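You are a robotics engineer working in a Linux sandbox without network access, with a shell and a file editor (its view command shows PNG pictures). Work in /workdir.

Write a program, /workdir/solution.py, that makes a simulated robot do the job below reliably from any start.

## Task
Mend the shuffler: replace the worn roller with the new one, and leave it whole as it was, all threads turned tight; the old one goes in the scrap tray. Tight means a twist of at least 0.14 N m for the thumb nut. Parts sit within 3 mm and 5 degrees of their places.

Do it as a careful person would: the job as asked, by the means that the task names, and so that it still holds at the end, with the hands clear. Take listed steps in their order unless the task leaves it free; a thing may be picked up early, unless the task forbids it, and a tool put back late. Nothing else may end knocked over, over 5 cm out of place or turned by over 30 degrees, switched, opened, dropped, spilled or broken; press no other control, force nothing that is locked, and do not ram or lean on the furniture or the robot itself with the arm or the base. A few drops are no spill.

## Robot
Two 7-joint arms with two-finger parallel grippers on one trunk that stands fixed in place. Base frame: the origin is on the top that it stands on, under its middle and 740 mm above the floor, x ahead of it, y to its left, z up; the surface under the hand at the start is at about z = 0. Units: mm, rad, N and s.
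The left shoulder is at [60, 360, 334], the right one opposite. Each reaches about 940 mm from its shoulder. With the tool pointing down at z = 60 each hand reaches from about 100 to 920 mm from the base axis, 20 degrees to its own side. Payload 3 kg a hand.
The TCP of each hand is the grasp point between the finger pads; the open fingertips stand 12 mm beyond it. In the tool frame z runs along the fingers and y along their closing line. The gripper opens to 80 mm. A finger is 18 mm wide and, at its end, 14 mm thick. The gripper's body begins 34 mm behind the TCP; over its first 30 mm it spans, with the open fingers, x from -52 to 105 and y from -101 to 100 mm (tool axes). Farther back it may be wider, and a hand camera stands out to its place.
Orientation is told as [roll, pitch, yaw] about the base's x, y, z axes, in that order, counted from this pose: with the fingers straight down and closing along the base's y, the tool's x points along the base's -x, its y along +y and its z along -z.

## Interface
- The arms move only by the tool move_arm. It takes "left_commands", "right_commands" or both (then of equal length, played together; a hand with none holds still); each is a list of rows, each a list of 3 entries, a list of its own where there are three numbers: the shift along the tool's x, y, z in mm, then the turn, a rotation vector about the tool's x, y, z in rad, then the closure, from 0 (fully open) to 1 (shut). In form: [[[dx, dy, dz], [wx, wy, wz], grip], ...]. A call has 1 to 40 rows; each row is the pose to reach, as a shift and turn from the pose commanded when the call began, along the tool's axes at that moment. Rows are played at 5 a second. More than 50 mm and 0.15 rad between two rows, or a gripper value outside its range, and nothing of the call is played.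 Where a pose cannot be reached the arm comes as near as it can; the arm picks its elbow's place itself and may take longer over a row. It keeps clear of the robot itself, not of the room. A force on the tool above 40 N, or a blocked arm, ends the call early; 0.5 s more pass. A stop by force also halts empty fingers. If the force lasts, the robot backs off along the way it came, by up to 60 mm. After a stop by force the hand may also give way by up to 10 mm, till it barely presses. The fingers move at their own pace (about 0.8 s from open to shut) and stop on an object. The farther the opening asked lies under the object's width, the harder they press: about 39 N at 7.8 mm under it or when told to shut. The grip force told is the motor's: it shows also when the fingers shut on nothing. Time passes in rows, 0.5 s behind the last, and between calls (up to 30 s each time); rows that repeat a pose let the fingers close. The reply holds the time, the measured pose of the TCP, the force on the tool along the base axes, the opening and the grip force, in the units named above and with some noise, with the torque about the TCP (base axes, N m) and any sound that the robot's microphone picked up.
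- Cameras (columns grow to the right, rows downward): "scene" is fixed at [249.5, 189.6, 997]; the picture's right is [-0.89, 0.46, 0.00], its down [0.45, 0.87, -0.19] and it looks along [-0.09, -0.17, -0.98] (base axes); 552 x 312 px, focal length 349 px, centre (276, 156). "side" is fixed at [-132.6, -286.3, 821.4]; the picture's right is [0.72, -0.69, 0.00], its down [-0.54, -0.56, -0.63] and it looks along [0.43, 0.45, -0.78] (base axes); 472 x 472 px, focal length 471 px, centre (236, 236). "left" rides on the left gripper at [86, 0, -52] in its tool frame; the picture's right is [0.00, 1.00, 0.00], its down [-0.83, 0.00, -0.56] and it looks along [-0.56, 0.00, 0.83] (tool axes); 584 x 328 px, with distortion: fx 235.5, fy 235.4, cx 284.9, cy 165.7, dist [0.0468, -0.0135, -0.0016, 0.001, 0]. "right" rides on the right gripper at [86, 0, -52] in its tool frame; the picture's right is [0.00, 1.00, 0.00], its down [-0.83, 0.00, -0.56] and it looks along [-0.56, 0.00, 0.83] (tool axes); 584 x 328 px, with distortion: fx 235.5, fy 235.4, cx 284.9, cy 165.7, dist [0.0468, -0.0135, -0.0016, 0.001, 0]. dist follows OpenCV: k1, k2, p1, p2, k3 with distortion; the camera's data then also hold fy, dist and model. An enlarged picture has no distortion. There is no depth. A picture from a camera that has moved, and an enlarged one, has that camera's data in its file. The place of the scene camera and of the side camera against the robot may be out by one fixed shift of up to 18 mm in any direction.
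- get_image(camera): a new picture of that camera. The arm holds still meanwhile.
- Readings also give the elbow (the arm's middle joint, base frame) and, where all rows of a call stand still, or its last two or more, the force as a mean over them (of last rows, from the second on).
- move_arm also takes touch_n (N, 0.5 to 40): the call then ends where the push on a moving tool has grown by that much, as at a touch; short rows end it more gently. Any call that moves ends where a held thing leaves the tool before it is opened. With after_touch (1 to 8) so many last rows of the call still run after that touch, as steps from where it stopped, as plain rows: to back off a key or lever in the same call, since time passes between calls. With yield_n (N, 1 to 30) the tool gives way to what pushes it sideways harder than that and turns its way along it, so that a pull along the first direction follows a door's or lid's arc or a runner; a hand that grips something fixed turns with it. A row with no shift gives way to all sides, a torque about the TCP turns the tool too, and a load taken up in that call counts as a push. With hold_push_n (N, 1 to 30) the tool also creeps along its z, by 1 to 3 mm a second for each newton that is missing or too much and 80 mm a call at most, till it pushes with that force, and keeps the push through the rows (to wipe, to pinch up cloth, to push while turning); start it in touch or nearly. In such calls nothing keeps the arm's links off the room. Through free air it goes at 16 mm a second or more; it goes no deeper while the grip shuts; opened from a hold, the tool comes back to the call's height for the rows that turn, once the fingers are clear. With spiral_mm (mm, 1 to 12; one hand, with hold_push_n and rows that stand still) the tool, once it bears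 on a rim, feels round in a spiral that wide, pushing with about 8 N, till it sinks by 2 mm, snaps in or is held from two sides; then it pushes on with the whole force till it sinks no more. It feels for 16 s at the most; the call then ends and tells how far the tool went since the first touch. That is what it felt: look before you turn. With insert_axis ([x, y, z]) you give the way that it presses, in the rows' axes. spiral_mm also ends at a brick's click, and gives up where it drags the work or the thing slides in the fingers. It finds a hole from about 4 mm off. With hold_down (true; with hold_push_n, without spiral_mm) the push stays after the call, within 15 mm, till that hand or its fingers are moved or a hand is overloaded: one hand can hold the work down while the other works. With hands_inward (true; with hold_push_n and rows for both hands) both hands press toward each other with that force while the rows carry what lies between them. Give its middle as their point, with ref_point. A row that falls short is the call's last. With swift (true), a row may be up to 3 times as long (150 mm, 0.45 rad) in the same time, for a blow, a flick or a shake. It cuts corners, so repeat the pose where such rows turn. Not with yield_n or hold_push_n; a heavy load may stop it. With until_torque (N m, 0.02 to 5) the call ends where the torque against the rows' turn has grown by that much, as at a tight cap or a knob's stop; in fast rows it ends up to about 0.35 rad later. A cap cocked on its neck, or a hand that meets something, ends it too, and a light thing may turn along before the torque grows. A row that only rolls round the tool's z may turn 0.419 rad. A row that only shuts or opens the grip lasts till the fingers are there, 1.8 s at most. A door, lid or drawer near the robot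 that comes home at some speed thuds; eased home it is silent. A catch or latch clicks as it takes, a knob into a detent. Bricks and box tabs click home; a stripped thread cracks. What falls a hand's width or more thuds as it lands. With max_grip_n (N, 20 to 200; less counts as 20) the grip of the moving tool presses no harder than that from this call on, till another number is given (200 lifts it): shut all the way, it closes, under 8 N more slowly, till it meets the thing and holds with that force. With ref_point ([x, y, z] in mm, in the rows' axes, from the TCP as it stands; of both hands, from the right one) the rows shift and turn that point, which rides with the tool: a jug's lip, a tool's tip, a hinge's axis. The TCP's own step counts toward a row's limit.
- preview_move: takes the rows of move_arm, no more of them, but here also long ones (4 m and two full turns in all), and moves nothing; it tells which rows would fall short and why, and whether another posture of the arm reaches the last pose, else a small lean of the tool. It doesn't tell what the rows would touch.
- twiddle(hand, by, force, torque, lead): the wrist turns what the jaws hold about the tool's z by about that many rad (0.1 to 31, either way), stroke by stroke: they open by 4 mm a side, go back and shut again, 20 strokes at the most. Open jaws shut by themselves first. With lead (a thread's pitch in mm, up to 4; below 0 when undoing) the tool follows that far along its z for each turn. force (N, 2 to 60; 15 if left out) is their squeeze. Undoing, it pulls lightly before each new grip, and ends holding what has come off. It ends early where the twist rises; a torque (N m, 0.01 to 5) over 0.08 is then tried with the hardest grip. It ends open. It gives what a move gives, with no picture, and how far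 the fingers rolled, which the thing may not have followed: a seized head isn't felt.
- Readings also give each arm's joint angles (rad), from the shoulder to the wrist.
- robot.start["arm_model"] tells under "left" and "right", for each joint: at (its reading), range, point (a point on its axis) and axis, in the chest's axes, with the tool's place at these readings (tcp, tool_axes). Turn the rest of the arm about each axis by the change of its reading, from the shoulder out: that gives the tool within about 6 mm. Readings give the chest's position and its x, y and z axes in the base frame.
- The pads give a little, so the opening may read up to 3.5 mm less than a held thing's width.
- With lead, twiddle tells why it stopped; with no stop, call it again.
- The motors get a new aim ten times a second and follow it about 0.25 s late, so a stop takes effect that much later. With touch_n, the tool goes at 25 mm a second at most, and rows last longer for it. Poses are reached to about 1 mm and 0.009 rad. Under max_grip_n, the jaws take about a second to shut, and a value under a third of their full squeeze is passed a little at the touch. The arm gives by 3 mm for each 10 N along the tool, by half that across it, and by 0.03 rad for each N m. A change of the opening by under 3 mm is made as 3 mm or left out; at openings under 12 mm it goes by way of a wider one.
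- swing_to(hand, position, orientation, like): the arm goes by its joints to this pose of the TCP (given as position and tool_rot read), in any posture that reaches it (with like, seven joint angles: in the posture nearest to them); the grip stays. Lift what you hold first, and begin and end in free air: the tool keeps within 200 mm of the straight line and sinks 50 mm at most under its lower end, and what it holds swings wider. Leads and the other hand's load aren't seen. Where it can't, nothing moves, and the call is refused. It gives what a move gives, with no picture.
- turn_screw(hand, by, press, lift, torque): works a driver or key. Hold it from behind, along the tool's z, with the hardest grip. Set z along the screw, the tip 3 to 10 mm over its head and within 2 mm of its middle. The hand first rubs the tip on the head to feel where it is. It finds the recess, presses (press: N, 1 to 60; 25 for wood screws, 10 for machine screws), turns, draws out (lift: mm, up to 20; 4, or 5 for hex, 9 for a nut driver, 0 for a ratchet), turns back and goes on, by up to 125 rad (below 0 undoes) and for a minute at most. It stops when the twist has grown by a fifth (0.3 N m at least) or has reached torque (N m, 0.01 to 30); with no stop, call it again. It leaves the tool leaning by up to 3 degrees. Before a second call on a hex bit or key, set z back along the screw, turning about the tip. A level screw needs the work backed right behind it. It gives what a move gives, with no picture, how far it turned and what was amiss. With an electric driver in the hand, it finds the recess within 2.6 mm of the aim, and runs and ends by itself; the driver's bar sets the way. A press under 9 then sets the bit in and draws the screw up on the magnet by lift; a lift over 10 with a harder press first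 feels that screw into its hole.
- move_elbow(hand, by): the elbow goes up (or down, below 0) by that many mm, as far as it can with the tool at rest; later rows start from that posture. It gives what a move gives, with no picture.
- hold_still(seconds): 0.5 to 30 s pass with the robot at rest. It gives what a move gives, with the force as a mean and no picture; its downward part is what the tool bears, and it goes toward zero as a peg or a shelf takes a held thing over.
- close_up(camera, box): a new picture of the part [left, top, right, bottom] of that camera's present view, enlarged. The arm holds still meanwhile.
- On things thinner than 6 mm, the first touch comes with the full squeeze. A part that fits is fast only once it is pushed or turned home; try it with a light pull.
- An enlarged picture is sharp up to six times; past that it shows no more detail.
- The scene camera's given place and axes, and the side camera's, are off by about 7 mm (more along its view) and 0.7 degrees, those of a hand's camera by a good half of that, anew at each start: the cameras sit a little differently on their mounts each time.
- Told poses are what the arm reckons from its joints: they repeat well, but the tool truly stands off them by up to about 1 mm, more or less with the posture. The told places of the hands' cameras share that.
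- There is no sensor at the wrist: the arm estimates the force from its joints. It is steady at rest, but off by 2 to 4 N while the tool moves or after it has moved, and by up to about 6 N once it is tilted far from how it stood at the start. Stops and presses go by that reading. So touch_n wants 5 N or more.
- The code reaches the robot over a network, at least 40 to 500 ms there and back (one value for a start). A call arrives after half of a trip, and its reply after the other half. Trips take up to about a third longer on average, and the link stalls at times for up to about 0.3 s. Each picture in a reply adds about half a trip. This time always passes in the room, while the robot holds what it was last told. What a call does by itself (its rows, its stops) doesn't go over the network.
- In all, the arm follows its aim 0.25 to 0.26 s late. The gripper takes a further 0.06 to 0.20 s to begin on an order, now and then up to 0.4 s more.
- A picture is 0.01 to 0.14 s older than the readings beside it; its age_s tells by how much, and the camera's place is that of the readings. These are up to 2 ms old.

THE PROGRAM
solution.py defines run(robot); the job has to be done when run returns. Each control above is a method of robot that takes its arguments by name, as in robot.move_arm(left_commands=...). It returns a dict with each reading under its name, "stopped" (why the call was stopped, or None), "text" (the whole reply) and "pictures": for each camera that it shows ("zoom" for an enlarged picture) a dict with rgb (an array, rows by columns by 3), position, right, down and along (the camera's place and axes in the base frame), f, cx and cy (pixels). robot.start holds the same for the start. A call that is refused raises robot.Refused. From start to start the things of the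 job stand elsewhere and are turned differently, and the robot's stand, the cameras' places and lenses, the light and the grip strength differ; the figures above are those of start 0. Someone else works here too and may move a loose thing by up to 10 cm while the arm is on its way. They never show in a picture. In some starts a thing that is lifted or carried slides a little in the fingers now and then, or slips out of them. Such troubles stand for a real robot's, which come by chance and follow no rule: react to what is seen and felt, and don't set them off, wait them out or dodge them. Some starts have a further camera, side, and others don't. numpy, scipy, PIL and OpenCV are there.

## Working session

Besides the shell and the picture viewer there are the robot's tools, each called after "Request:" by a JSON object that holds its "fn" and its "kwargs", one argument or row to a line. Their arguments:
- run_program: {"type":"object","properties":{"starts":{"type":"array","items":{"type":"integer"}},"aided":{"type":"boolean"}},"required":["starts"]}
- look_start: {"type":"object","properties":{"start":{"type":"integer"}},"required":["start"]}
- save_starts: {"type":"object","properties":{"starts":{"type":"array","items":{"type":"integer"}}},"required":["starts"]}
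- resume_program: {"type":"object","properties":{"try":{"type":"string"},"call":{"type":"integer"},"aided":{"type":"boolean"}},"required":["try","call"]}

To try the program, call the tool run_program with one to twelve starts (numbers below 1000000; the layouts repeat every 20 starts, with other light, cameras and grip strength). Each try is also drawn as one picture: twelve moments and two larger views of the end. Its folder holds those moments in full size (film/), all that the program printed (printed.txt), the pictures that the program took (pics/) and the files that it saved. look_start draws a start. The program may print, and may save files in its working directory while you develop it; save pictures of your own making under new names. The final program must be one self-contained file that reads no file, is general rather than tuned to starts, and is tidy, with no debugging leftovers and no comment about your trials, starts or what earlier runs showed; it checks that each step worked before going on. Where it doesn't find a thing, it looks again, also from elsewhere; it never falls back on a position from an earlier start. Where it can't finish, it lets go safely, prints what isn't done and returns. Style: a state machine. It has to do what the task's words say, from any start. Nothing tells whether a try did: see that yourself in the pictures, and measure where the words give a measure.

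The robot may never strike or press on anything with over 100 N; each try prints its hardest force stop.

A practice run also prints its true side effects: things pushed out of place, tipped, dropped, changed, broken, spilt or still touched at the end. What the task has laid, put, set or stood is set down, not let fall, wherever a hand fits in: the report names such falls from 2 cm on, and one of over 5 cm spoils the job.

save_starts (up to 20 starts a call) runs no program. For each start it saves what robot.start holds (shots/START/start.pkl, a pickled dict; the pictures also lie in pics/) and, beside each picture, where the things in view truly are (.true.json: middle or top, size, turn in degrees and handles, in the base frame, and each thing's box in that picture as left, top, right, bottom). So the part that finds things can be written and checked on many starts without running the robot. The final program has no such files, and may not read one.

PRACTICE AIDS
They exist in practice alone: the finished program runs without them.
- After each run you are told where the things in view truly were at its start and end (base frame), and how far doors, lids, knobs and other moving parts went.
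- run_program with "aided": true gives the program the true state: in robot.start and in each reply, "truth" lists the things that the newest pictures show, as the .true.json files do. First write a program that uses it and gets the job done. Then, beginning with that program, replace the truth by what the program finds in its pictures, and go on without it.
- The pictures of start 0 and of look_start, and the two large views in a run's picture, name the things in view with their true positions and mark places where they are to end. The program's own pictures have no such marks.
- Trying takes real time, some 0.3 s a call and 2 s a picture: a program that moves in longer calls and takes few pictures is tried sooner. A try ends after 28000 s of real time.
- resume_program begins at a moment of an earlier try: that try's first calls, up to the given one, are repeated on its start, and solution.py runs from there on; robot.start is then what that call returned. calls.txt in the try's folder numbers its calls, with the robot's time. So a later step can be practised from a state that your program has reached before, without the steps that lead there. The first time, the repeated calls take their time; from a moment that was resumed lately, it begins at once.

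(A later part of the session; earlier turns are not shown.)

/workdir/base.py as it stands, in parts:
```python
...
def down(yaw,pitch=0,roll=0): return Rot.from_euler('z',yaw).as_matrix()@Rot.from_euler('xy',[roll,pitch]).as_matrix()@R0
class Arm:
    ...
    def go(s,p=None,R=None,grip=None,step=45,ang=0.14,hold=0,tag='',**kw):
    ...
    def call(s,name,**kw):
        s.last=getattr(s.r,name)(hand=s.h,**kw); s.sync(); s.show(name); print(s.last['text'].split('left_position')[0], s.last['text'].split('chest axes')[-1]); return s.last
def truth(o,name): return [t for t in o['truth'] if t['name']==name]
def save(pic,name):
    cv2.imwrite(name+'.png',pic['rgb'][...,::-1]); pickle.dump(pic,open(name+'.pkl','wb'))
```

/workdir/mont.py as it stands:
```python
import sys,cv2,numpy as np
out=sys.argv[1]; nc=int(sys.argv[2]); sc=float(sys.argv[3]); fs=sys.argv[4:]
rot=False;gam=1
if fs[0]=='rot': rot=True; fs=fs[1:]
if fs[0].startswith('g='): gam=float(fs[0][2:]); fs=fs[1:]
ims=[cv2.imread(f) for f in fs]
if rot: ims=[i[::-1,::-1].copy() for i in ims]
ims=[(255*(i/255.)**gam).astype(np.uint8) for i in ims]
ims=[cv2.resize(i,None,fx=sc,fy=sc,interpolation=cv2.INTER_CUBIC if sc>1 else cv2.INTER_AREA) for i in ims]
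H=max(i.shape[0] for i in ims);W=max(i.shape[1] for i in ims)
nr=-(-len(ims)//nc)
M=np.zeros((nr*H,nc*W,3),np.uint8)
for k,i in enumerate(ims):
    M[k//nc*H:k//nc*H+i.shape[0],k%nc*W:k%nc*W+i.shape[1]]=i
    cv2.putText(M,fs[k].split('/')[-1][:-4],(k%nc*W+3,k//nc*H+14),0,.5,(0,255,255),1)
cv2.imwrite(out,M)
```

View /workdir/v/sd.png

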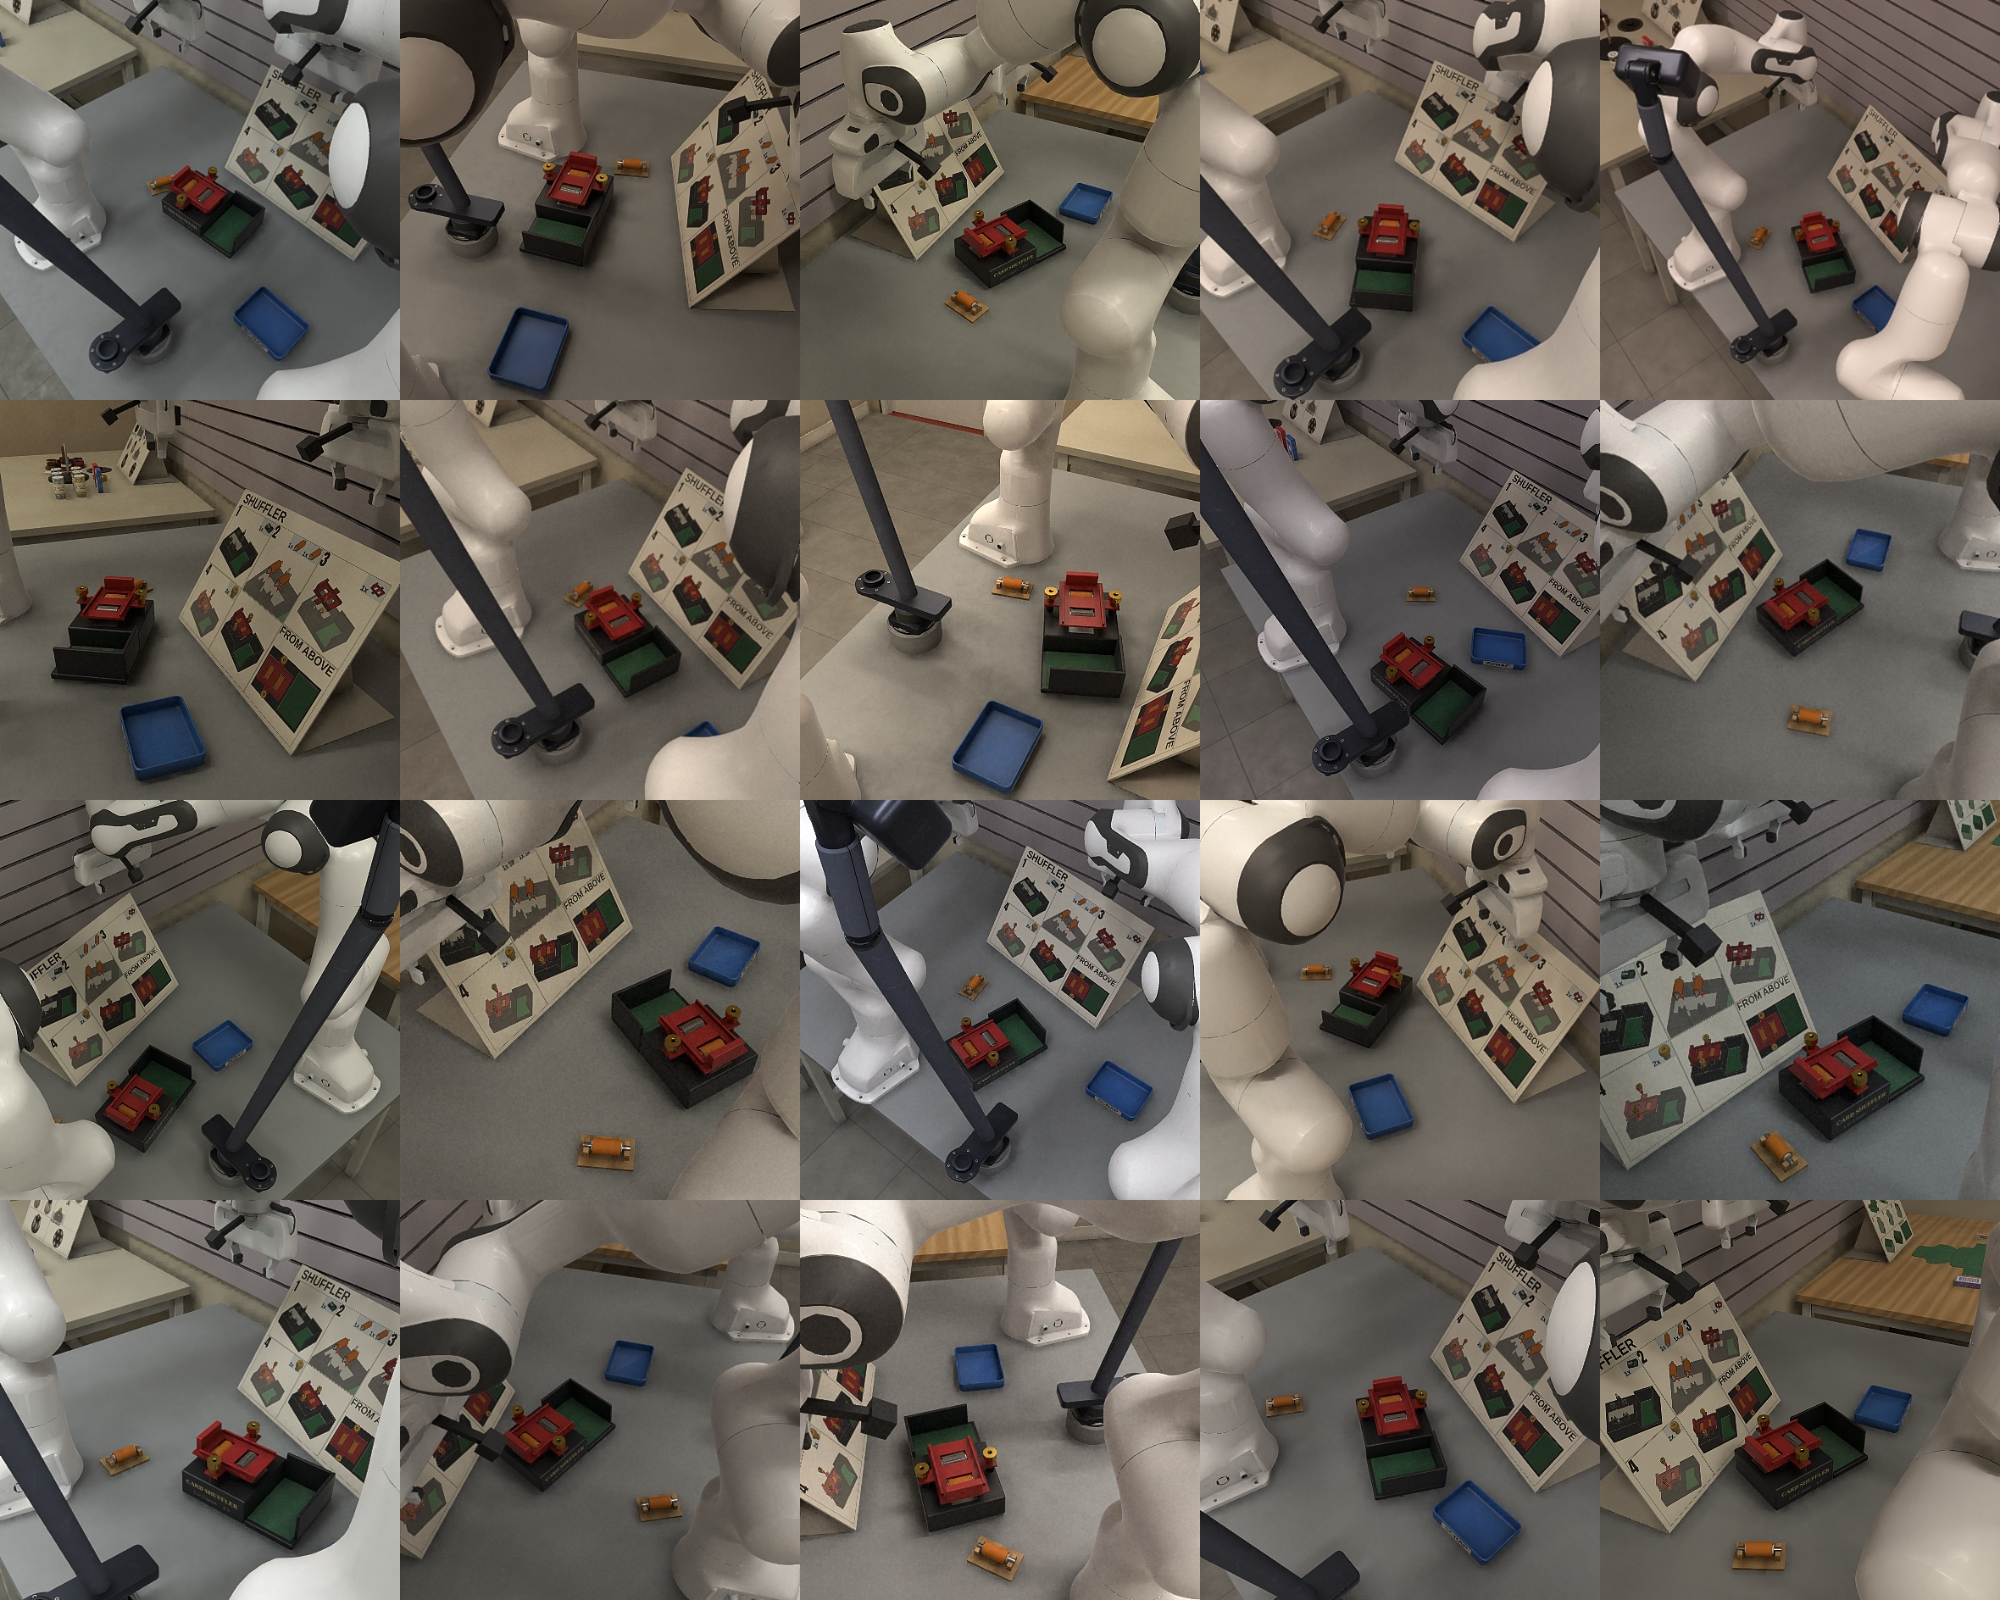

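```bash
cd /workdir; cat >> base.py <<'E'
def frame(t):
    a=np.radians(t['yaw']); c=np.array(t.get('centre',t.get('top')),float)
    M=Rot.from_euler('z',a).as_matrix()
    return lambda x,y,z: np.array([c[0],c[1],0])+M@[x,y,z]
def view(A,target,yaw,dist,pitch=0,v=0.45):
    R=down(yaw,pitch)
    d=np.array([-np.sin(0.6-v*0),0,np.cos(0.6)]); a=0.598-v
    d=np.array([-np.sin(a),0,np.cos(a)])
    cam=np.array(target)-R@d*dist
    return cam-R@np.array([86,0,-52.]),R
def proj(pic,P):
    d=np.array(P)-pic['position']; z=d@pic['along']
    return np.array([pic['cx']+pic['f']*(d@pic['right'])/z,pic['cy']+pic['f']*(d@pic['down'])/z])
def zoom(A,target,half,name):
    cam=A.p+A.R@np.array([86,0,-52.]); pic=dict(position=cam,right=A.R@[0,1,0],down=A.R@[-.8265,0,-.563],along=A.R@[-.563,0,.8265],f=235.5,cx=284.9,cy=165.7)
    u=proj(pic,target); z=(np.array(target)-cam)@pic['along']; r=235.5*half/z
    b=[max(0,u[0]-r*1.3),max(0,u[1]-r),min(584,u[0]+r*1.3),min(328,u[1]+r)]
    o=A.r.close_up(camera=A.h,box=[int(x) for x in b]); pic=o['pictures']['zoom']; pic['tool']=(o[A.h+'_position'],o[A.h+'_tool_rot']); pic['truth']=o.get('truth'); save(pic,name)
E
cat > ex2.py <<'E'
def run(robot):
    L=Arm(robot,'left'); R=Arm(robot,'right')
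    F=frame(truth(robot.start,'card feeder')[0])
    L.go([400,520,400],down(0.5)); L.go([250,720,400],down(1.1))
    R.go([330,50,330],down(1.0))
    k=0
    for yaw,pitch,dist in [(96,0,190),(51,0,190),(6,0,190),(51,-0.5,190),(96,-0.6,190),(141,-0.5,190),(141,0,190),(186,0,190),(231,0,190)]:
        p,Rm=view(R,F(0,0,80),np.radians(yaw),dist,pitch,0.2)
        R.go(p,Rm,hold=1); zoom(R,F(0,0,80),85,f'd{k}'); k+=1
    n=F(-0.7,58,0)
    R.go(n+[0,0,170],down(np.radians(141)))
    R.go(n+[0,0,170],down(np.radians(96)))
    print(robot.preview_move(right_commands=[[[-200,-200,100],[0,0,0],0]])['text'])
    R.go(n+[0,0,125],grip=0.55,hold=2)
    zoom(R,n+[0,0,100],35,'n0')
    R.go(n+[0,0,102],hold=1)
    save(robot.get_image(camera='right')['pictures']['right'],'n1')
    R.call('twiddle',by=-3,force=20,lead=-1.0)
    print(R.last['text'])
    print(R.last['truth'])
    zoom(R,n+[0,0,100],35,'n2')
E
cat base.py ex2.py > solution.py
```

```text
(no output)
```

Request:
{"fn": "run_program", "kwargs": {
  "starts": [0],
  "aided": true
}}

```text
start 0: the program crashed; ended at 8 s after 5 calls; force stops 0; side effects: none; picture: runs/003_start0/film.png
truly, at the start (base frame, mm): card shuffler middle [313.0, 132.0, 46.0], turned -84.0 degrees; card feeder middle [308.0, 178.0, 90.0], turned -84.0 degrees; feed roller middle [305.0, 203.0, 69.0], turned -84.0 degrees; new roller middle [296.0, 302.0, 19.0], turned -112.0 degrees; thumb nut middle [250.0, 172.0, 91.0], turned -84.0 degrees; thumb nut middle [365.0, 185.0, 91.0], turned -84.0 degrees; worn roller middle [310.0, 153.0, 69.0], turned -84.0 degrees; scrap tray top [205.0, -150.0, 4.0], turned -90.0 degrees; leaflet middle [560.0, 22.0, 133.0], turned -90.0 degrees; roller rest middle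 [296.0, 302.0, 11.0], turned -112.0 degrees
truly, at the end (base frame, mm): card shuffler middle [313.0, 132.0, 46.0], turned -84.0 degrees; card feeder middle [308.0, 178.0, 90.0], turned -84.0 degrees; feed roller middle [305.0, 203.0, 69.0], turned -84.0 degrees; new roller middle [296.0, 302.0, 19.0], turned -112.0 degrees; thumb nut middle [250.0, 172.0, 91.0], turned -84.0 degrees; thumb nut middle [365.0, 185.0, 91.0], turned -84.0 degrees; worn roller middle [310.0, 153.0, 69.0], turned -84.0 degrees; scrap tray top [205.0, -150.0, 4.0], turned -90.0 degrees; roller rest middle [296.0, 302.0, 11.0], turned -112.0 degrees; leaflet middle [560.0, 22.0, 133.0], turned -90.0 degrees; scrap tray middle [205.0, -150.0, 13.0], turned -90.0 degrees
 t 1.5 p [399.3, 520.5, 399.8] rot [-0.004, -0.002, 0.506] F [-0.1, 0.0, 0.1] T [-0.14, 0.05, -0.09] w 79.9 0.1 stop None | cmd [400. 520. 400.]
 t 3.5 p [248.3, 719.8, 399.9] rot [0.002, -0.003, 1.099] F [0.4, -0.5, 0.2] T [0.12, 0.02, -0.09] w 79.9 0.2 stop None | cmd [250. 720. 400.]
 t 5.9 p [329.8, 50.3, 329.5] rot [-0.005, 0.0, 1.001] F [1.1, 0.8, 0.8] T [-0.24, 0.36, -0.04] w 79.9 0.0 stop None | cmd [330.  50. 330.]
 t 7.9 p [306.7, 190.4, 203.0] rot [-0.003, 0.0, 1.672] F [1.1, 0.2, 2.4] T [-0.02, 0.17, -0.07] w 79.9 0.1 stop None | cmd [306.7 190.3 203.1]
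Traceback (most recent call last):
  File "solution.py", line 58, in run
    R.go(p,Rm,hold=1); zoom(R,F(0,0,80),85,f'd{k}'); k+=1
                       ~~~~^^^^^^^^^^^^^^^^^^^^^^^^
  File "solution.py", line 49, in zoom
    o=A.r.close_up(camera=A.h,box=[int(x) for x in b]); pic=o['pictures']['zoom']; pic['tool']=(o[A.h+'_position'],o[A.h+'_tool_rot']); pic['truth']=o.get('truth'); save(pic,name)
                                                                                                ~^^^^^^^^^^^^^^^^^
KeyError: 'right_position'
```

```bash
cd /workdir; sed -i "s/pic\['tool'\]=(o\[A.h+'_position'\],o\[A.h+'_tool_rot'\])/pic['tool']=(A.last[A.h+'_position'],A.last[A.h+'_tool_rot'])/" base.py; cat base.py ex2.py > solution.py
```

```text
(no output)
```

Request:
{"fn": "run_program", "kwargs": {
  "starts": [0],
  "aided": true
}}

```text
start 0: the program ran to its end; ended at 57 s after 30 calls; force stops 0; side effects: none; picture: runs/004_start0/film.png
truly, at the start (base frame, mm): card shuffler middle [313.0, 132.0, 46.0], turned -84.0 degrees; card feeder middle [308.0, 178.0, 90.0], turned -84.0 degrees; feed roller middle [305.0, 203.0, 69.0], turned -84.0 degrees; new roller middle [296.0, 302.0, 19.0], turned -112.0 degrees; thumb nut middle [250.0, 172.0, 91.0], turned -84.0 degrees; thumb nut middle [365.0, 185.0, 91.0], turned -84.0 degrees; worn roller middle [310.0, 153.0, 69.0], turned -84.0 degrees; scrap tray top [205.0, -150.0, 4.0], turned -90.0 degrees; leaflet middle [560.0, 22.0, 133.0], turned -90.0 degrees; roller rest middle [296.0, 302.0, 11.0], turned -112.0 degrees
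truly, at the end (base frame, mm): card shuffler middle [313.0, 132.0, 46.0], turned -84.0 degrees; card feeder middle [308.0, 178.0, 90.0], turned -84.0 degrees; feed roller middle [305.0, 203.0, 69.0], turned -84.0 degrees; new roller middle [296.0, 302.0, 19.0], turned -112.0 degrees; thumb nut middle [250.0, 172.0, 91.0], turned -84.0 degrees; thumb nut middle [365.0, 185.0, 91.0], turned 88.0 degrees; worn roller middle [310.0, 153.0, 69.0], turned -84.0 degrees; scrap tray top [205.0, -150.0, 4.0], turned -90.0 degrees; roller rest middle [296.0, 302.0, 11.0], turned -112.0 degrees; leaflet middle [560.0, 22.0, 133.0], turned -90.0 degrees; scrap tray middle [205.0, -150.0, 13.0], turned -90.0 degrees
t [0.003, 0.002, -1.628] F [-0.8, 0.7, 2.9] T [-0.27, 0.06, -0.09] w 33.8 0.0 stop None | cmd [365.3 185.2 102.2]
t: 56.9
 : [[1.0, 0.0, 0.0], [0.0, 1.0, 0.0], [0.0, 0.0, 1.0]]
fingers rolled: -3.002
strokes: 3
t: 56.9
left_position: [249.3, 719.4, 399.7]
left_tool_rot: [-0.003, -0.003, 1.103]
left_ft_force: [-1.1, -0.3, 1.0]
left_mean force: [-1.16, -0.37, 1.01]
left_torque: [0.04, -0.07, -0.17]
left_grip_width: 79.9
left_gripper_force: 0.1
left_joint angles: [-0.614, -0.525, -0.401, 2.374, -0.204, 1.26, 0.199]
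left_elbow: [-33.9, 333.0, 645.1]
right_position: [365.3, 185.2, 102.2]
right_tool_rot: [0.003, 0.002, -1.628]
right_ft_force: [-0.8, 0.7, 2.9]
right_mean force: [-0.78, 0.75, 2.97]
right_torque: [-0.27, 0.06, -0.09]
right_grip_width: 33.8
right_gripper_force: 0.0
right_joint angles: [0.07, 1.059, 1.155, 1.847, -1.136, 1.079, -2.957]
right_elbow: [345.9, -263.9, 458.8]
chest position: [-0.0, -0.1, 334.0]
chest axes: [[1.0, 0.0, 0.0], [0.0, 1.0, 0.0], [0.0, 0.0, 1.0]]
fingers rolled: -3.002
strokes: 3
[{'name': 'card shuffler', 'centre': [313.0, 132.0, 46.0], 'size': [220.0, 136.0, 91.0], 'yaw': -84.0, 'tilt': 0, 'foot_top_z': [0.0, 91.0]}, {'name': 'card feeder', 'centre': [308.0, 178.0, 90.0], 'size': [120.0, 136.0, 30.0], 'yaw': -84.0, 'tilt': 0, 'foot_top_z': [75.0, 105.0]}, {'name': 'feed roller', 'centre': [305.0, 203.0, 69.0], 'size': [22.0, 68.0, 22.0], 'yaw': -84.0, 'tilt': 10, 'foot_top_z': [56.0, 82.0]}, {'name': 'new roller', 'centre': [296.0, 302.0, 19.0], 'size': [22.0, 68.0, 22.0], 'yaw': -112.0, 'tilt': 11, 'foot_top_z': [6.0, 32.0]}, {'name': 'thumb nut', 'centre': [250.0, 172.0, 91.0], 'size': [21.0, 21.0, 24.0], 'yaw': -84.0, 'tilt': 0, 'foot_top_z': [79.0, 103.0]}, {'name': 'thumb nut', 'centre': [365.0, 185.0, 91.0], 'size': [21.0, 21.0, 24.0], 'yaw': 88.0, 'tilt': 0, 'foot_top_z': [79.0, 103.0]}, {'name': 'worn roller', 'centre': [310.0, 153.0, 69.0], 'size': [22.0, 68.0, 22.0], 'yaw': -84.0, 'tilt': 11, 'foot_top_z': [56.0, 82.0]}, {'name': 'scrap tray', 'top': [205.0, -150.0, 4.0], 'size': [120.0, 90.0], 'yaw': -90.0}, {'name': 'roller rest', 'centre': [296.0, 302.0, 11.0], 'size': [50.0, 80.0, 21.0], 'yaw': -112.0, 'tilt': 0, 'foot_top_z': [0.0, 21.0]}, {'name': 'leaflet', 'centre': [560.0, 22.0, 133.0], 'size': [420.0, 193.0, 265.0], 'yaw': -90.0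, 'tilt': 0, 'foot_top_z': [0.0, 265.0]}, {'name': 'scrap tray', 'centre': [205.0, -150.0, 13.0], 'size': [130.0, 100.0, 25.0], 'yaw': -90.0, 'tilt': 0, 'foot_top_z': [0.0, 25.0]}]
```

```bash
cd /workdir/runs/004_start0; head -24 printed.txt | cut -c1-300; python3 ../../mont.py ../../v/a.png 4 1.0 g=0.7 d?.png n?.png
```

```text
 t 1.6 p [398.9, 520.5, 399.9] rot [-0.006, 0.002, 0.501] F [0.2, 0.4, 0.4] T [-0.17, 0.08, -0.05] w 79.9 0.1 stop None | cmd [400. 520. 400.]
 t 3.8 p [248.6, 720.1, 399.7] rot [-0.005, -0.002, 1.105] F [-0.1, -0.2, -0.3] T [0.1, -0.12, -0.05] w 79.9 0.2 stop None | cmd [250. 720. 400.]
 t 6.1 p [329.6, 49.9, 329.9] rot [-0.005, 0.0, 1.005] F [2.6, 0.0, 1.6] T [0.07, 0.43, -0.02] w 79.9 0.0 stop None | cmd [330.  50. 330.]
 t 8.1 p [305.9, 190.3, 202.9] rot [-0.003, -0.002, 1.674] F [0.9, 0.5, 2.2] T [-0.05, 0.18, -0.07] w 79.9 0.0 stop None | cmd [306.7 190.3 203.1]
 t 10.7 p [315.4, 187.7, 202.9] rot [-0.002, -0.004, 0.89] F [2.3, 1.9, 0.8] T [-0.24, 0.36, -0.16] w 79.9 0.0 stop None | cmd [315.8 187.6 203.1]
 t 13.3 p [320.1, 179.5, 203.1] rot [-0.001, -0.002, 0.107] F [1.5, 1.8, 1.9] T [-0.26, 0.17, 0.08] w 79.9 0.1 stop None | cmd [320.3 179.3 203.1]
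 t 16.1 p [277.4, 141.0, 193.8] rot [0.004, -0.505, 0.893] F [0.4, 3.2, -0.7] T [-0.12, 0.13, -0.03] w 79.9 0.1 stop None | cmd [277.7 140.5 194. ]
 t 18.9 p [314.3, 119.1, 188.8] rot [0.0, -0.601, 1.674] F [1.1, 1.7, 1.6] T [-0.23, -0.05, -0.01] w 79.9 0.1 stop None | cmd [314.2 119.  188.6]
 t 21.4 p [345.3, 147.6, 194.3] rot [0.002, -0.504, 2.459] F [1.3, 0.4, 1.3] T [-0.06, 0.04, 0.02] w 79.9 0.0 stop None | cmd [345.5 147.7 194. ]
 t 23.6 p [298.0, 186.1, 203.2] rot [0.002, 0.0, 2.457] F [1.6, 1.8, 2.8] T [-0.36, 0.32, -0.01] w 79.9 0.2 stop None | cmd [298.4 185.8 203.1]
 t 26.2 p [295.9, 176.8, 203.0] rot [-0.002, 0.002, -3.037] F [1.8, 1.8, 2.0] T [-0.21, 0.39, -0.07] w 79.9 0.1 stop None | cmd [295.7 176.7 203.1]
 t 28.8 p [300.3, 169.4, 203.5] rot [-0.002, 0.0, -2.251] F [1.2, 2.0, 2.5] T [-0.2, 0.19, -0.04] w 79.9 0.1 stop None | cmd [300.2 168.4 203.1]
 t 32.4 p [365.3, 185.7, 169.7] rot [-0.002, -0.002, 2.454] F [1.3, 1.0, 2.2] T [-0.08, 0.02, -0.08] w 79.9 0.0 stop None | cmd [365.6 184.8 170. ]
 t 34.4 p [366.0, 185.1, 170.1] rot [0.0, -0.002, 1.672] F [-0.1, 0.7, 2.3] T [-0.12, 0.01, -0.02] w 79.9 0.1 stop None | cmd [365.6 184.8 170. ]
right hand would fall short: row 1 (row 1: the arm is stretched; short by 105.0 mm and 0.0 rad; no clear posture reaches the last pose from here)
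 t 36.0 p [365.7, 185.2, 125.1] rot [0.0, -0.002, 1.672] F [1.2, 0.7, 0.1] T [-0.1, 0.08, -0.07] w 36.0 0.0 stop None | cmd [365.6 184.8 125. ]
 t 37.7 p [365.6, 185.1, 101.7] rot [0.0, 0.0, 1.672] F [1.9, 1.8, 0.3] T [-0.29, 0.28, -0.16] w 36.0 0.0 stop None | cmd [365.6 184.8 102. ]
twiddle t 56.9 p [365.3, 185.2, 102.2] rot [0.003, 0.002, -1.628] F [-0.8, 0.7, 2.9] T [-0.27, 0.06, -0.09] w 33.8 0.0 stop None | cmd [365.3 185.2 102.2]
t: 56.9
 : [[1.0, 0.0, 0.0], [0.0, 1.0, 0.0], [0.0, 0.0, 1.0]]
fingers rolled: -3.002
strokes: 3
t: 56.9
left_position: [249.3, 719.4, 399.7]
```

View /workdir/v/a.png

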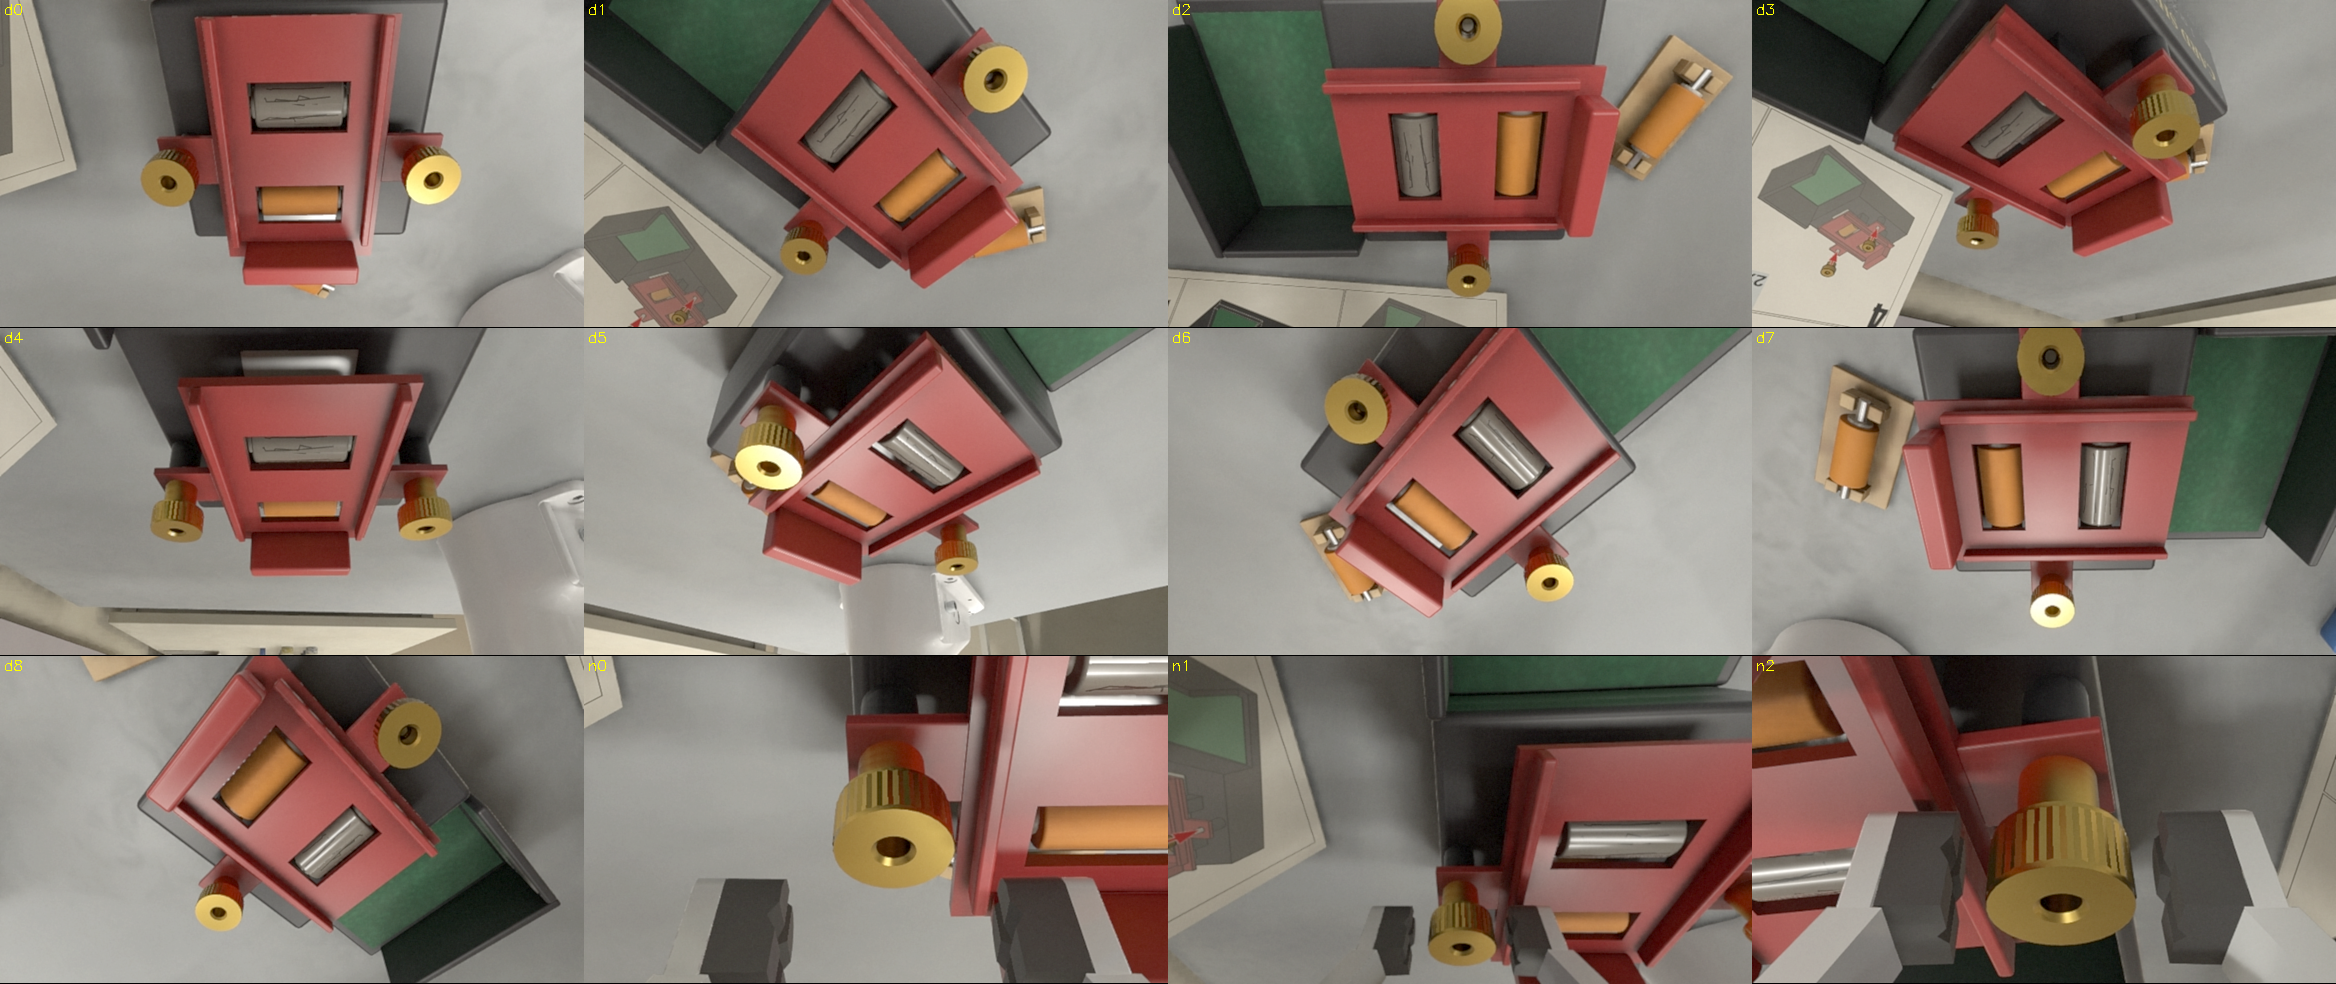

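```bash
cd /workdir; cat >> base.py <<'E'
def tr(o,names=('thumb nut','card shuffler','card feeder','new roller','worn roller','feed roller')):
    for t in o.get('truth',[]):
        if t['name'] in names: print('    ',t['name'],t['centre'],t['yaw'],t['tilt'])
E
cat > ex3.py <<'E'
def run(robot):
    R=Arm(robot,'right'); R.grip=0.55
    for k in range(4):
        R.call('twiddle',by=-31,force=20,lead=-1.0)
        o=robot.get_image(camera='right'); tr(o); save(o['pictures']['right'],f'n{k}')
        if R.last['right_gripper_force']>5: break
E
cat base.py ex3.py > solution.py; tail -4 runs/004_start0/calls.txt
```

```text
27 37.7 s move_arm
28 38.0 s get_image
29 56.9 s twiddle
30 57.1 s close_up
```

Request:
{"fn": "resume_program", "kwargs": {
  "try": "004_start0",
  "call": 29,
  "aided": true
}}

```text
start 0: the program ran to its end; ended at 233 s after 6 calls; force stops 0; side effects: cs nut1 is still touched; picture: runs/005_start0/film.png
truly, at the start (base frame, mm): card shuffler middle [313.0, 132.0, 46.0], turned -84.0 degrees; card feeder middle [308.0, 178.0, 90.0], turned -84.0 degrees; feed roller middle [305.0, 203.0, 69.0], turned -84.0 degrees; new roller middle [296.0, 302.0, 19.0], turned -112.0 degrees; thumb nut middle [250.0, 172.0, 91.0], turned -84.0 degrees; thumb nut middle [365.0, 185.0, 91.0], turned -84.0 degrees; worn roller middle [310.0, 153.0, 69.0], turned -84.0 degrees; scrap tray top [205.0, -150.0, 4.0], turned -90.0 degrees; leaflet middle [560.0, 22.0, 133.0], turned -90.0 degrees; roller rest middle [296.0, 302.0, 11.0], turned -112.0 degrees
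truly, at the end (base frame, mm): card shuffler middle [313.0, 132.0, 46.0], turned -84.0 degrees; card feeder middle [308.0, 177.0, 90.0], turned -84.0 degrees; feed roller middle [305.0, 203.0, 69.0], turned -84.0 degrees; new roller middle [296.0, 302.0, 19.0], turned -112.0 degrees; thumb nut middle [250.0, 172.0, 91.0], turned -84.0 degrees; thumb nut middle [365.0, 185.0, 102.0], turned 107.0 degrees; worn roller middle [311.0, 153.0, 69.0], turned -84.0 degrees; scrap tray top [205.0, -150.0, 4.0], turned -90.0 degrees; roller rest middle [296.0, 302.0, 11.0], turned -112.0 degrees; leaflet middle [560.0, 22.0, 133.0], turned -90.0 degrees; scrap tray middle [205.0, -150.0, 13.0], turned -90.0 degrees
twiddle t 128.5 p [365.4, 185.3, 104.2] rot [0.0, 0.01, -1.279] F [1.1, 1.1, 1.0] T [-0.28, 0.15, -0.03] w 33.1 0.2 stop None | cmd [365.4 185.3 104.2]
t: 128.5
 : [[1.0, 0.0, 0.0], [0.0, 1.0, 0.0], [0.0, 0.0, 1.0]]
fingers rolled: -16.057
strokes: 6
     card shuffler [313.0, 132.0, 46.0] -84.0 0
     card feeder [308.0, 178.0, 90.0] -84.0 0
     feed roller [305.0, 203.0, 69.0] -84.0 11
     new roller [296.0, 302.0, 19.0] -112.0 11
     thumb nut [250.0, 172.0, 91.0] -84.0 0
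     thumb nut [365.0, 185.0, 94.0] -73.0 0
     worn roller [311.0, 153.0, 69.0] -84.0 11
twiddle t 200.9 p [365.5, 185.2, 106.7] rot [-0.005, 0.002, -1.272] F [1.5, 0.9, 0.9] T [-0.28, 0.3, 0.07] w 33.1 0.0 stop None | cmd [365.5 185.2 106.7]
t: 200.9
 : [[1.0, 0.0, 0.0], [0.0, 1.0, 0.0], [0.0, 0.0, 1.0]]
fingers rolled: -15.708
strokes: 6
     card shuffler [313.0, 132.0, 46.0] -84.0 0
     card feeder [308.0, 177.0, 90.0] -84.0 0
     feed roller [305.0, 203.0, 69.0] -84.0 11
     new roller [296.0, 302.0, 19.0] -112.0 11
     thumb nut [250.0, 172.0, 91.0] -84.0 0
     thumb nut [365.0, 185.0, 97.0] 107.0 0
     worn roller [311.0, 153.0, 69.0] -84.0 11
twiddle t 232.2 p [365.1, 184.8, 112.5] rot [-0.007, 0.004, -1.271] F [2.0, 1.0, 0.4] T [-0.16, 0.42, -0.14] w 20.9 19.9 stop it has come off its thread and is still held | cmd [365.1 184.8 112.5]
t: 232.2
 : [[1.0, 0.0, 0.0], [0.0, 1.0, 0.0], [0.0, 0.0, 1.0]]
fingers rolled: -6.283
strokes: 3
stopped: it has come off its thread and is still held
     card shuffler [313.0, 132.0, 46.0] -84.0 0
     card feeder [308.0, 177.0, 90.0] -84.0 0
     feed roller [305.0, 203.0, 69.0] -84.0 11
     new roller [296.0, 302.0, 19.0] -112.0 11
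     thumb nut [250.0, 172.0, 91.0] -84.0 0
     thumb nut [365.0, 185.0, 102.0] 107.0 1
     worn roller [311.0, 153.0, 69.0] -84.0 11
```

```bash
cd /workdir; cat > ex4.py <<'E'
def run(robot):
    R=Arm(robot,'right'); R.grip=1.0
    F=frame(dict(yaw=-84,centre=[308,178,90]))
    n=F(-0.7,58,0)
    zoom(R,R.p+[0,0,-10],35,'h0')
    R.go(R.p+[0,0,20],max_grip_n=20,hold=1)
    zoom(R,R.p+[0,0,-20],45,'h1')
    R.go(R.p+[0,0,30],down(np.radians(200)))
    R.go([390,-40,150],down(np.radians(96)))
    zoom(R,R.p+[0,0,-10],35,'h2')
    R.go([390,-40,32])
    R.go([390,-40,18],step=3,touch_n=5)
    print(R.last['text'])
    R.go(grip=0.55,hold=3)
    zoom(R,R.p+[0,0,-10],35,'h3')
    R.go(R.p+[0,0,60],hold=1)
    zoom(R,[390,-40,15],35,'h4')
    tr(robot.get_image(camera='right'))
    R.go([390,-40,160])
    n=F(-0.7,-58,0)
    R.go(n+[0,0,160])
    R.go(n+[0,0,103],hold=1)
    for k in range(4):
        R.call('twiddle',by=-31,force=20,lead=-1.0)
        o=robot.get_image(camera='right'); tr(o)
        if R.last['right_gripper_force']>5: break
    R.grip=1
    R.go(R.p+[0,0,50],max_grip_n=20)
    R.go(None,down(np.radians(200)))
    R.go([330,-60,150],down(np.radians(96)))
    R.go([330,-60,32])
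    R.go([330,-60,18],step=3,touch_n=5)
    R.go(grip=0.55,hold=3)
    R.go(R.p+[0,0,150],hold=1)
    k=0
    for yaw,pitch,dist in [(96,0,190),(51,-0.5,190),(6,0,190),(96,-0.6,190),(141,-0.5,190),(186,0,190),(231,0,190)]:
        p,Rm=view(R,F(0,0,80),np.radians(yaw),dist,pitch,0.2)
        R.go(p,Rm,hold=1); zoom(R,F(0,0,80),75,f'e{k}'); k+=1
    tr(robot.get_image(camera='right'))
E
cat base.py ex4.py > solution.py; tail -4 runs/005_start0/calls.txt
```

```text
32 200.9 s twiddle
33 201.2 s get_image
34 232.2 s twiddle
35 232.5 s get_image
```

Request:
{"fn": "resume_program", "kwargs": {
  "try": "005_start0",
  "call": 35,
  "aided": true
}}

```text
start 0: the program ran to its end; ended at 463 s after 44 calls; force stops 0; side effects: none; picture: runs/006_start0/film.png
truly, at the start (base frame, mm): card shuffler middle [313.0, 132.0, 46.0], turned -84.0 degrees; card feeder middle [308.0, 178.0, 90.0], turned -84.0 degrees; feed roller middle [305.0, 203.0, 69.0], turned -84.0 degrees; new roller middle [296.0, 302.0, 19.0], turned -112.0 degrees; thumb nut middle [250.0, 172.0, 91.0], turned -84.0 degrees; thumb nut middle [365.0, 185.0, 91.0], turned -84.0 degrees; worn roller middle [310.0, 153.0, 69.0], turned -84.0 degrees; scrap tray top [205.0, -150.0, 4.0], turned -90.0 degrees; leaflet middle [560.0, 22.0, 133.0], turned -90.0 degrees; roller rest middle [296.0, 302.0, 11.0], turned -112.0 degrees
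truly, at the end (base frame, mm): card shuffler middle [312.0, 131.0, 46.0], turned -83.0 degrees; card feeder middle [306.0, 177.0, 90.0], turned -83.0 degrees; feed roller middle [303.0, 202.0, 69.0], turned -83.0 degrees; new roller middle [296.0, 302.0, 19.0], turned -112.0 degrees; thumb nut middle [330.0, -60.0, 12.0], turned 96.0 degrees; thumb nut middle [391.0, -40.0, 12.0], turned -84.0 degrees; worn roller middle [309.0, 152.0, 69.0], turned -83.0 degrees; scrap tray top [205.0, -150.0, 4.0], turned -90.0 degrees; roller rest middle [296.0, 302.0, 11.0], turned -112.0 degrees; leaflet middle [560.0, 22.0, 133.0], turned -90.0 degrees; scrap tray middle [205.0, -150.0, 13.0], turned -90.0 degrees
 164.8] rot [0.005, 0.01, -1.089] F [2.3, 1.4, 0.3] T [-0.01, 0.36, -0.07] w 20.9 19.2 stop None | cmd [249.4 169.7 164.6]
 t 432.5 p [249.1, 169.8, 165.0] rot [-0.003, 0.0, -2.787] F [1.5, 0.6, 1.5] T [-0.26, 0.29, -0.11] w 20.9 19.1 stop None | cmd [249.4 169.7 164.6]
 t 436.1 p [330.6, -59.5, 150.4] rot [-0.002, 0.004, 1.682] F [0.0, 1.8, 0.6] T [-0.35, 0.12, -0.19] w 20.9 19.1 stop None | cmd [330. -60. 150.]
 t 437.5 p [330.5, -59.6, 31.7] rot [0.0, -0.002, 1.675] F [2.9, 1.8, 0.6] T [-0.22, 0.37, 0.02] w 20.9 19.2 stop None | cmd [330. -60.  32.]
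 t 439.2 p [330.2, -59.2, 24.7] rot [0.002, -0.002, 1.675] F [1.2, 1.3, -0.3] T [-0.19, 0.09, 0.1] w 20.9 18.7 stop stopped in row 4 (right hand): the force on the tool changed by as much as was asked; the commanded pose now lies on the row's line, as far along as the tool got | cmd [330.2 -59.2  24.7]
 t 440.9 p [330.2, -59.1, 24.7] rot [0.002, -0.002, 1.675] F [1.1, 1.2, -0.7] T [-0.19, 0.11, 0.11] w 36.0 0.0 stop None | cmd [330.2 -59.2  24.7]
 t 442.8 p [329.4, -59.5, 174.2] rot [0.002, -0.002, 1.675] F [1.1, 1.5, 0.0] T [-0.25, 0.25, 0.0] w 36.0 0.0 stop None | cmd [330.2 -59.2 174.7]
 t 445.0 p [306.0, 190.3, 203.2] rot [0.002, 0.0, 1.675] F [-0.1, 1.3, 0.4] T [-0.41, 0.06, -0.16] w 36.0 0.0 stop None | cmd [306.7 190.3 203.1]
 t 447.8 p [276.4, 140.6, 194.1] rot [0.0, -0.501, 0.892] F [0.3, 1.0, 1.1] T [-0.07, 0.07, -0.03] w 36.0 0.2 stop None | cmd [277.7 140.5 194. ]
 t 450.5 p [319.0, 179.2, 203.2] rot [-0.007, 0.0, 0.105] F [1.8, 0.1, 2.0] T [-0.16, 0.13, -0.24] w 36.0 0.1 stop None | cmd [320.3 179.3 203.1]
 t 454.3 p [314.0, 119.1, 188.9] rot [0.003, -0.599, 1.677] F [0.4, 0.8, 0.8] T [-0.06, 0.05, -0.12] w 36.0 0.0 stop None | cmd [314.2 119.  188.6]
 t 456.9 p [344.3, 147.3, 193.9] rot [0.0, -0.503, 2.463] F [0.6, 0.6, 2.1] T [-0.12, 0.01, 0.06] w 36.0 0.1 stop None | cmd [345.5 147.7 194. ]
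 t 459.7 p [295.2, 177.0, 203.1] rot [0.004, 0.0, -3.03] F [1.1, 0.5, 1.5] T [-0.15, 0.19, -0.19] w 36.0 0.0 stop None | cmd [295.7 176.7 203.1]
 t 462.3 p [299.6, 168.5, 202.8] rot [0.0, 0.002, -2.248] F [2.1, 0.2, 0.4] T [-0.12, 0.31, -0.04] w 36.0 0.2 stop None | cmd [300.2 168.4 203.1]
     card shuffler [312.0, 131.0, 46.0] -83.0 0
     card feeder [306.0, 177.0, 90.0] -83.0 0
     feed roller [303.0, 202.0, 69.0] -83.0 11
     new roller [296.0, 302.0, 19.0] -112.0 11
     thumb nut [330.0, -60.0, 12.0] 96.0 0
     thumb nut [391.0, -40.0, 12.0] -84.0 0
     worn roller [309.0, 152.0, 69.0] -83.0 11
```

```bash
cd /workdir/runs/006_start0; head -60 printed.txt | cut -c1-260|grep -v roller; python3 ../../mont.py ../../v/a.png 4 1.0 g=0.7 h?.png e?.png
```

```text
 t 234.2 p [365.6, 184.7, 132.6] rot [-0.007, 0.004, -1.271] F [1.7, 1.3, 0.7] T [-0.19, 0.36, 0.0] w 20.9 19.9 stop None | cmd [365.2 184.8 133.4]
 t 237.6 p [364.8, 184.7, 162.9] rot [-0.002, 0.0, -2.785] F [1.6, -0.2, 1.0] T [0.08, 0.35, 0.1] w 20.9 20.4 stop None | cmd [365.2 184.8 163.4]
 t 241.0 p [390.7, -40.6, 149.6] rot [-0.002, 0.0, 1.681] F [1.2, 0.4, 0.5] T [-0.11, 0.34, -0.07] w 20.9 20.7 stop None | cmd [390. -40. 150.]
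 t 242.7 p [390.6, -40.6, 31.9] rot [-0.002, 0.0, 1.682] F [1.3, 0.7, 1.8] T [-0.27, 0.32, -0.12] w 20.9 20.5 stop None | cmd [390. -40.  32.]
 t 244.6 p [391.0, -40.1, 22.8] rot [-0.002, 0.0, 1.681] F [1.6, 1.5, 2.5] T [-0.3, 0.31, -0.11] w 20.9 20.1 stop stopped in row 5 (right hand): the force on the tool changed by as much as was asked; the commanded pose now lies on the row's line, as far along 
t: 244.6
left_position: [249.2, 719.2, 399.8]
left_tool_rot: [-0.003, -0.003, 1.103]
left_ft_force: [0.1, 0.3, 0.8]
left_torque: [0.02, 0.03, -0.14]
left_grip_width: 79.9
left_gripper_force: 0.1
left_joint angles: [-0.614, -0.525, -0.401, 2.374, -0.204, 1.26, 0.199]
left_elbow: [-34.0, 332.8, 645.0]
right_position: [391.0, -40.1, 22.8]
right_tool_rot: [-0.002, 0.0, 1.681]
right_ft_force: [1.6, 1.5, 2.5]
right_torque: [-0.3, 0.31, -0.11]
right_grip_width: 20.9
right_gripper_force: 20.1
right_joint angles: [0.335, 0.471, 0.332, 2.457, -0.576, 0.276, -0.489]
right_elbow: [252.1, -264.9, 580.0]
right joints allow a turn about the tool's z of: [3.84, -3.491]
chest position: [-0.0, -0.1, 334.0]
chest axes: [[1.0, 0.0, 0.0], [0.0, 1.0, 0.0], [0.0, 0.0, 1.0]]
stopped in row 5 (right hand): the force on the tool changed by as much as was asked; the commanded pose now lies on the row's line, as far along as the tool got
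 t 246.5 p [391.0, -40.1, 22.8] rot [-0.002, 0.0, 1.681] F [1.9, 1.6, 2.1] T [-0.3, 0.32, -0.09] w 36.0 0.0 stop None | cmd [391.  -40.1  22.8]
 t 248.2 p [390.4, -40.6, 82.6] rot [-0.002, 0.0, 1.681] F [3.5, 1.2, 1.1] T [-0.12, 0.52, 0.03] w 36.0 0.1 stop None | cmd [391.  -40.1  82.8]
     card shuffler [313.0, 132.0, 46.0] -84.0 0
     card feeder [308.0, 177.0, 90.0] -84.0 0
     thumb nut [250.0, 172.0, 91.0] -84.0 0
     thumb nut [391.0, -40.0, 12.0] -84.0 0
 t 250.2 p [389.1, -40.0, 160.0] rot [-0.004, -0.002, 1.682] F [0.2, 0.9, 1.1] T [-0.21, 0.19, 0.03] w 36.0 0.1 stop None | cmd [390. -40. 160.]
 t 252.2 p [250.5, 173.9, 159.8] rot [-0.002, 0.004, 1.677] F [2.7, 0.3, 1.1] T [0.08, 0.41, 0.01] w 36.0 0.0 stop None | cmd [250.2 172.6 160. ]
 t 253.6 p [251.1, 173.3, 103.4] rot [-0.002, -0.002, 1.679] F [1.0, 0.0, 1.4] T [-0.11, 0.2, -0.09] w 36.0 0.1 stop None | cmd [250.2 172.6 103. ]
twiddle t 324.7 p [249.0, 171.0, 105.9] rot [0.01, 0.0, -1.096] F [1.8, -0.2, -0.2] T [-0.11, 0.37, -0.19] w 33.8 0.0 stop None | cmd [249.  171.  105.9]
t: 324.7
 : [[1.0, 0.0, 0.0], [0.0, 1.0, 0.0], [0.0, 0.0, 1.0]]
fingers rolled: -16.074
strokes: 7
     card shuffler [312.0, 131.0, 46.0] -83.0 0
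     card feeder [307.0, 177.0, 90.0] -83.0 0
     thumb nut [249.0, 171.0, 94.0] 117.0 0
     thumb nut [391.0, -40.0, 12.0] -84.0 0
twiddle t 396.7 p [248.8, 171.2, 108.3] rot [0.009, 0.012, -1.087] F [1.4, 0.5, 1.8] T [-0.33, 0.43, 0.1] w 32.8 0.0 stop None | cmd [248.8 171.2 108.3]
t: 396.7
 : [[1.0, 0.0, 0.0], [0.0, 1.0, 0.0], [0.0, 0.0, 1.0]]
fingers rolled: -15.708
strokes: 6
     card shuffler [312.0, 131.0, 46.0] -83.0 0
     card feeder [307.0, 177.0, 90.0] -83.0 0
     thumb nut [249.0, 171.0, 96.0] -62.0 0
```

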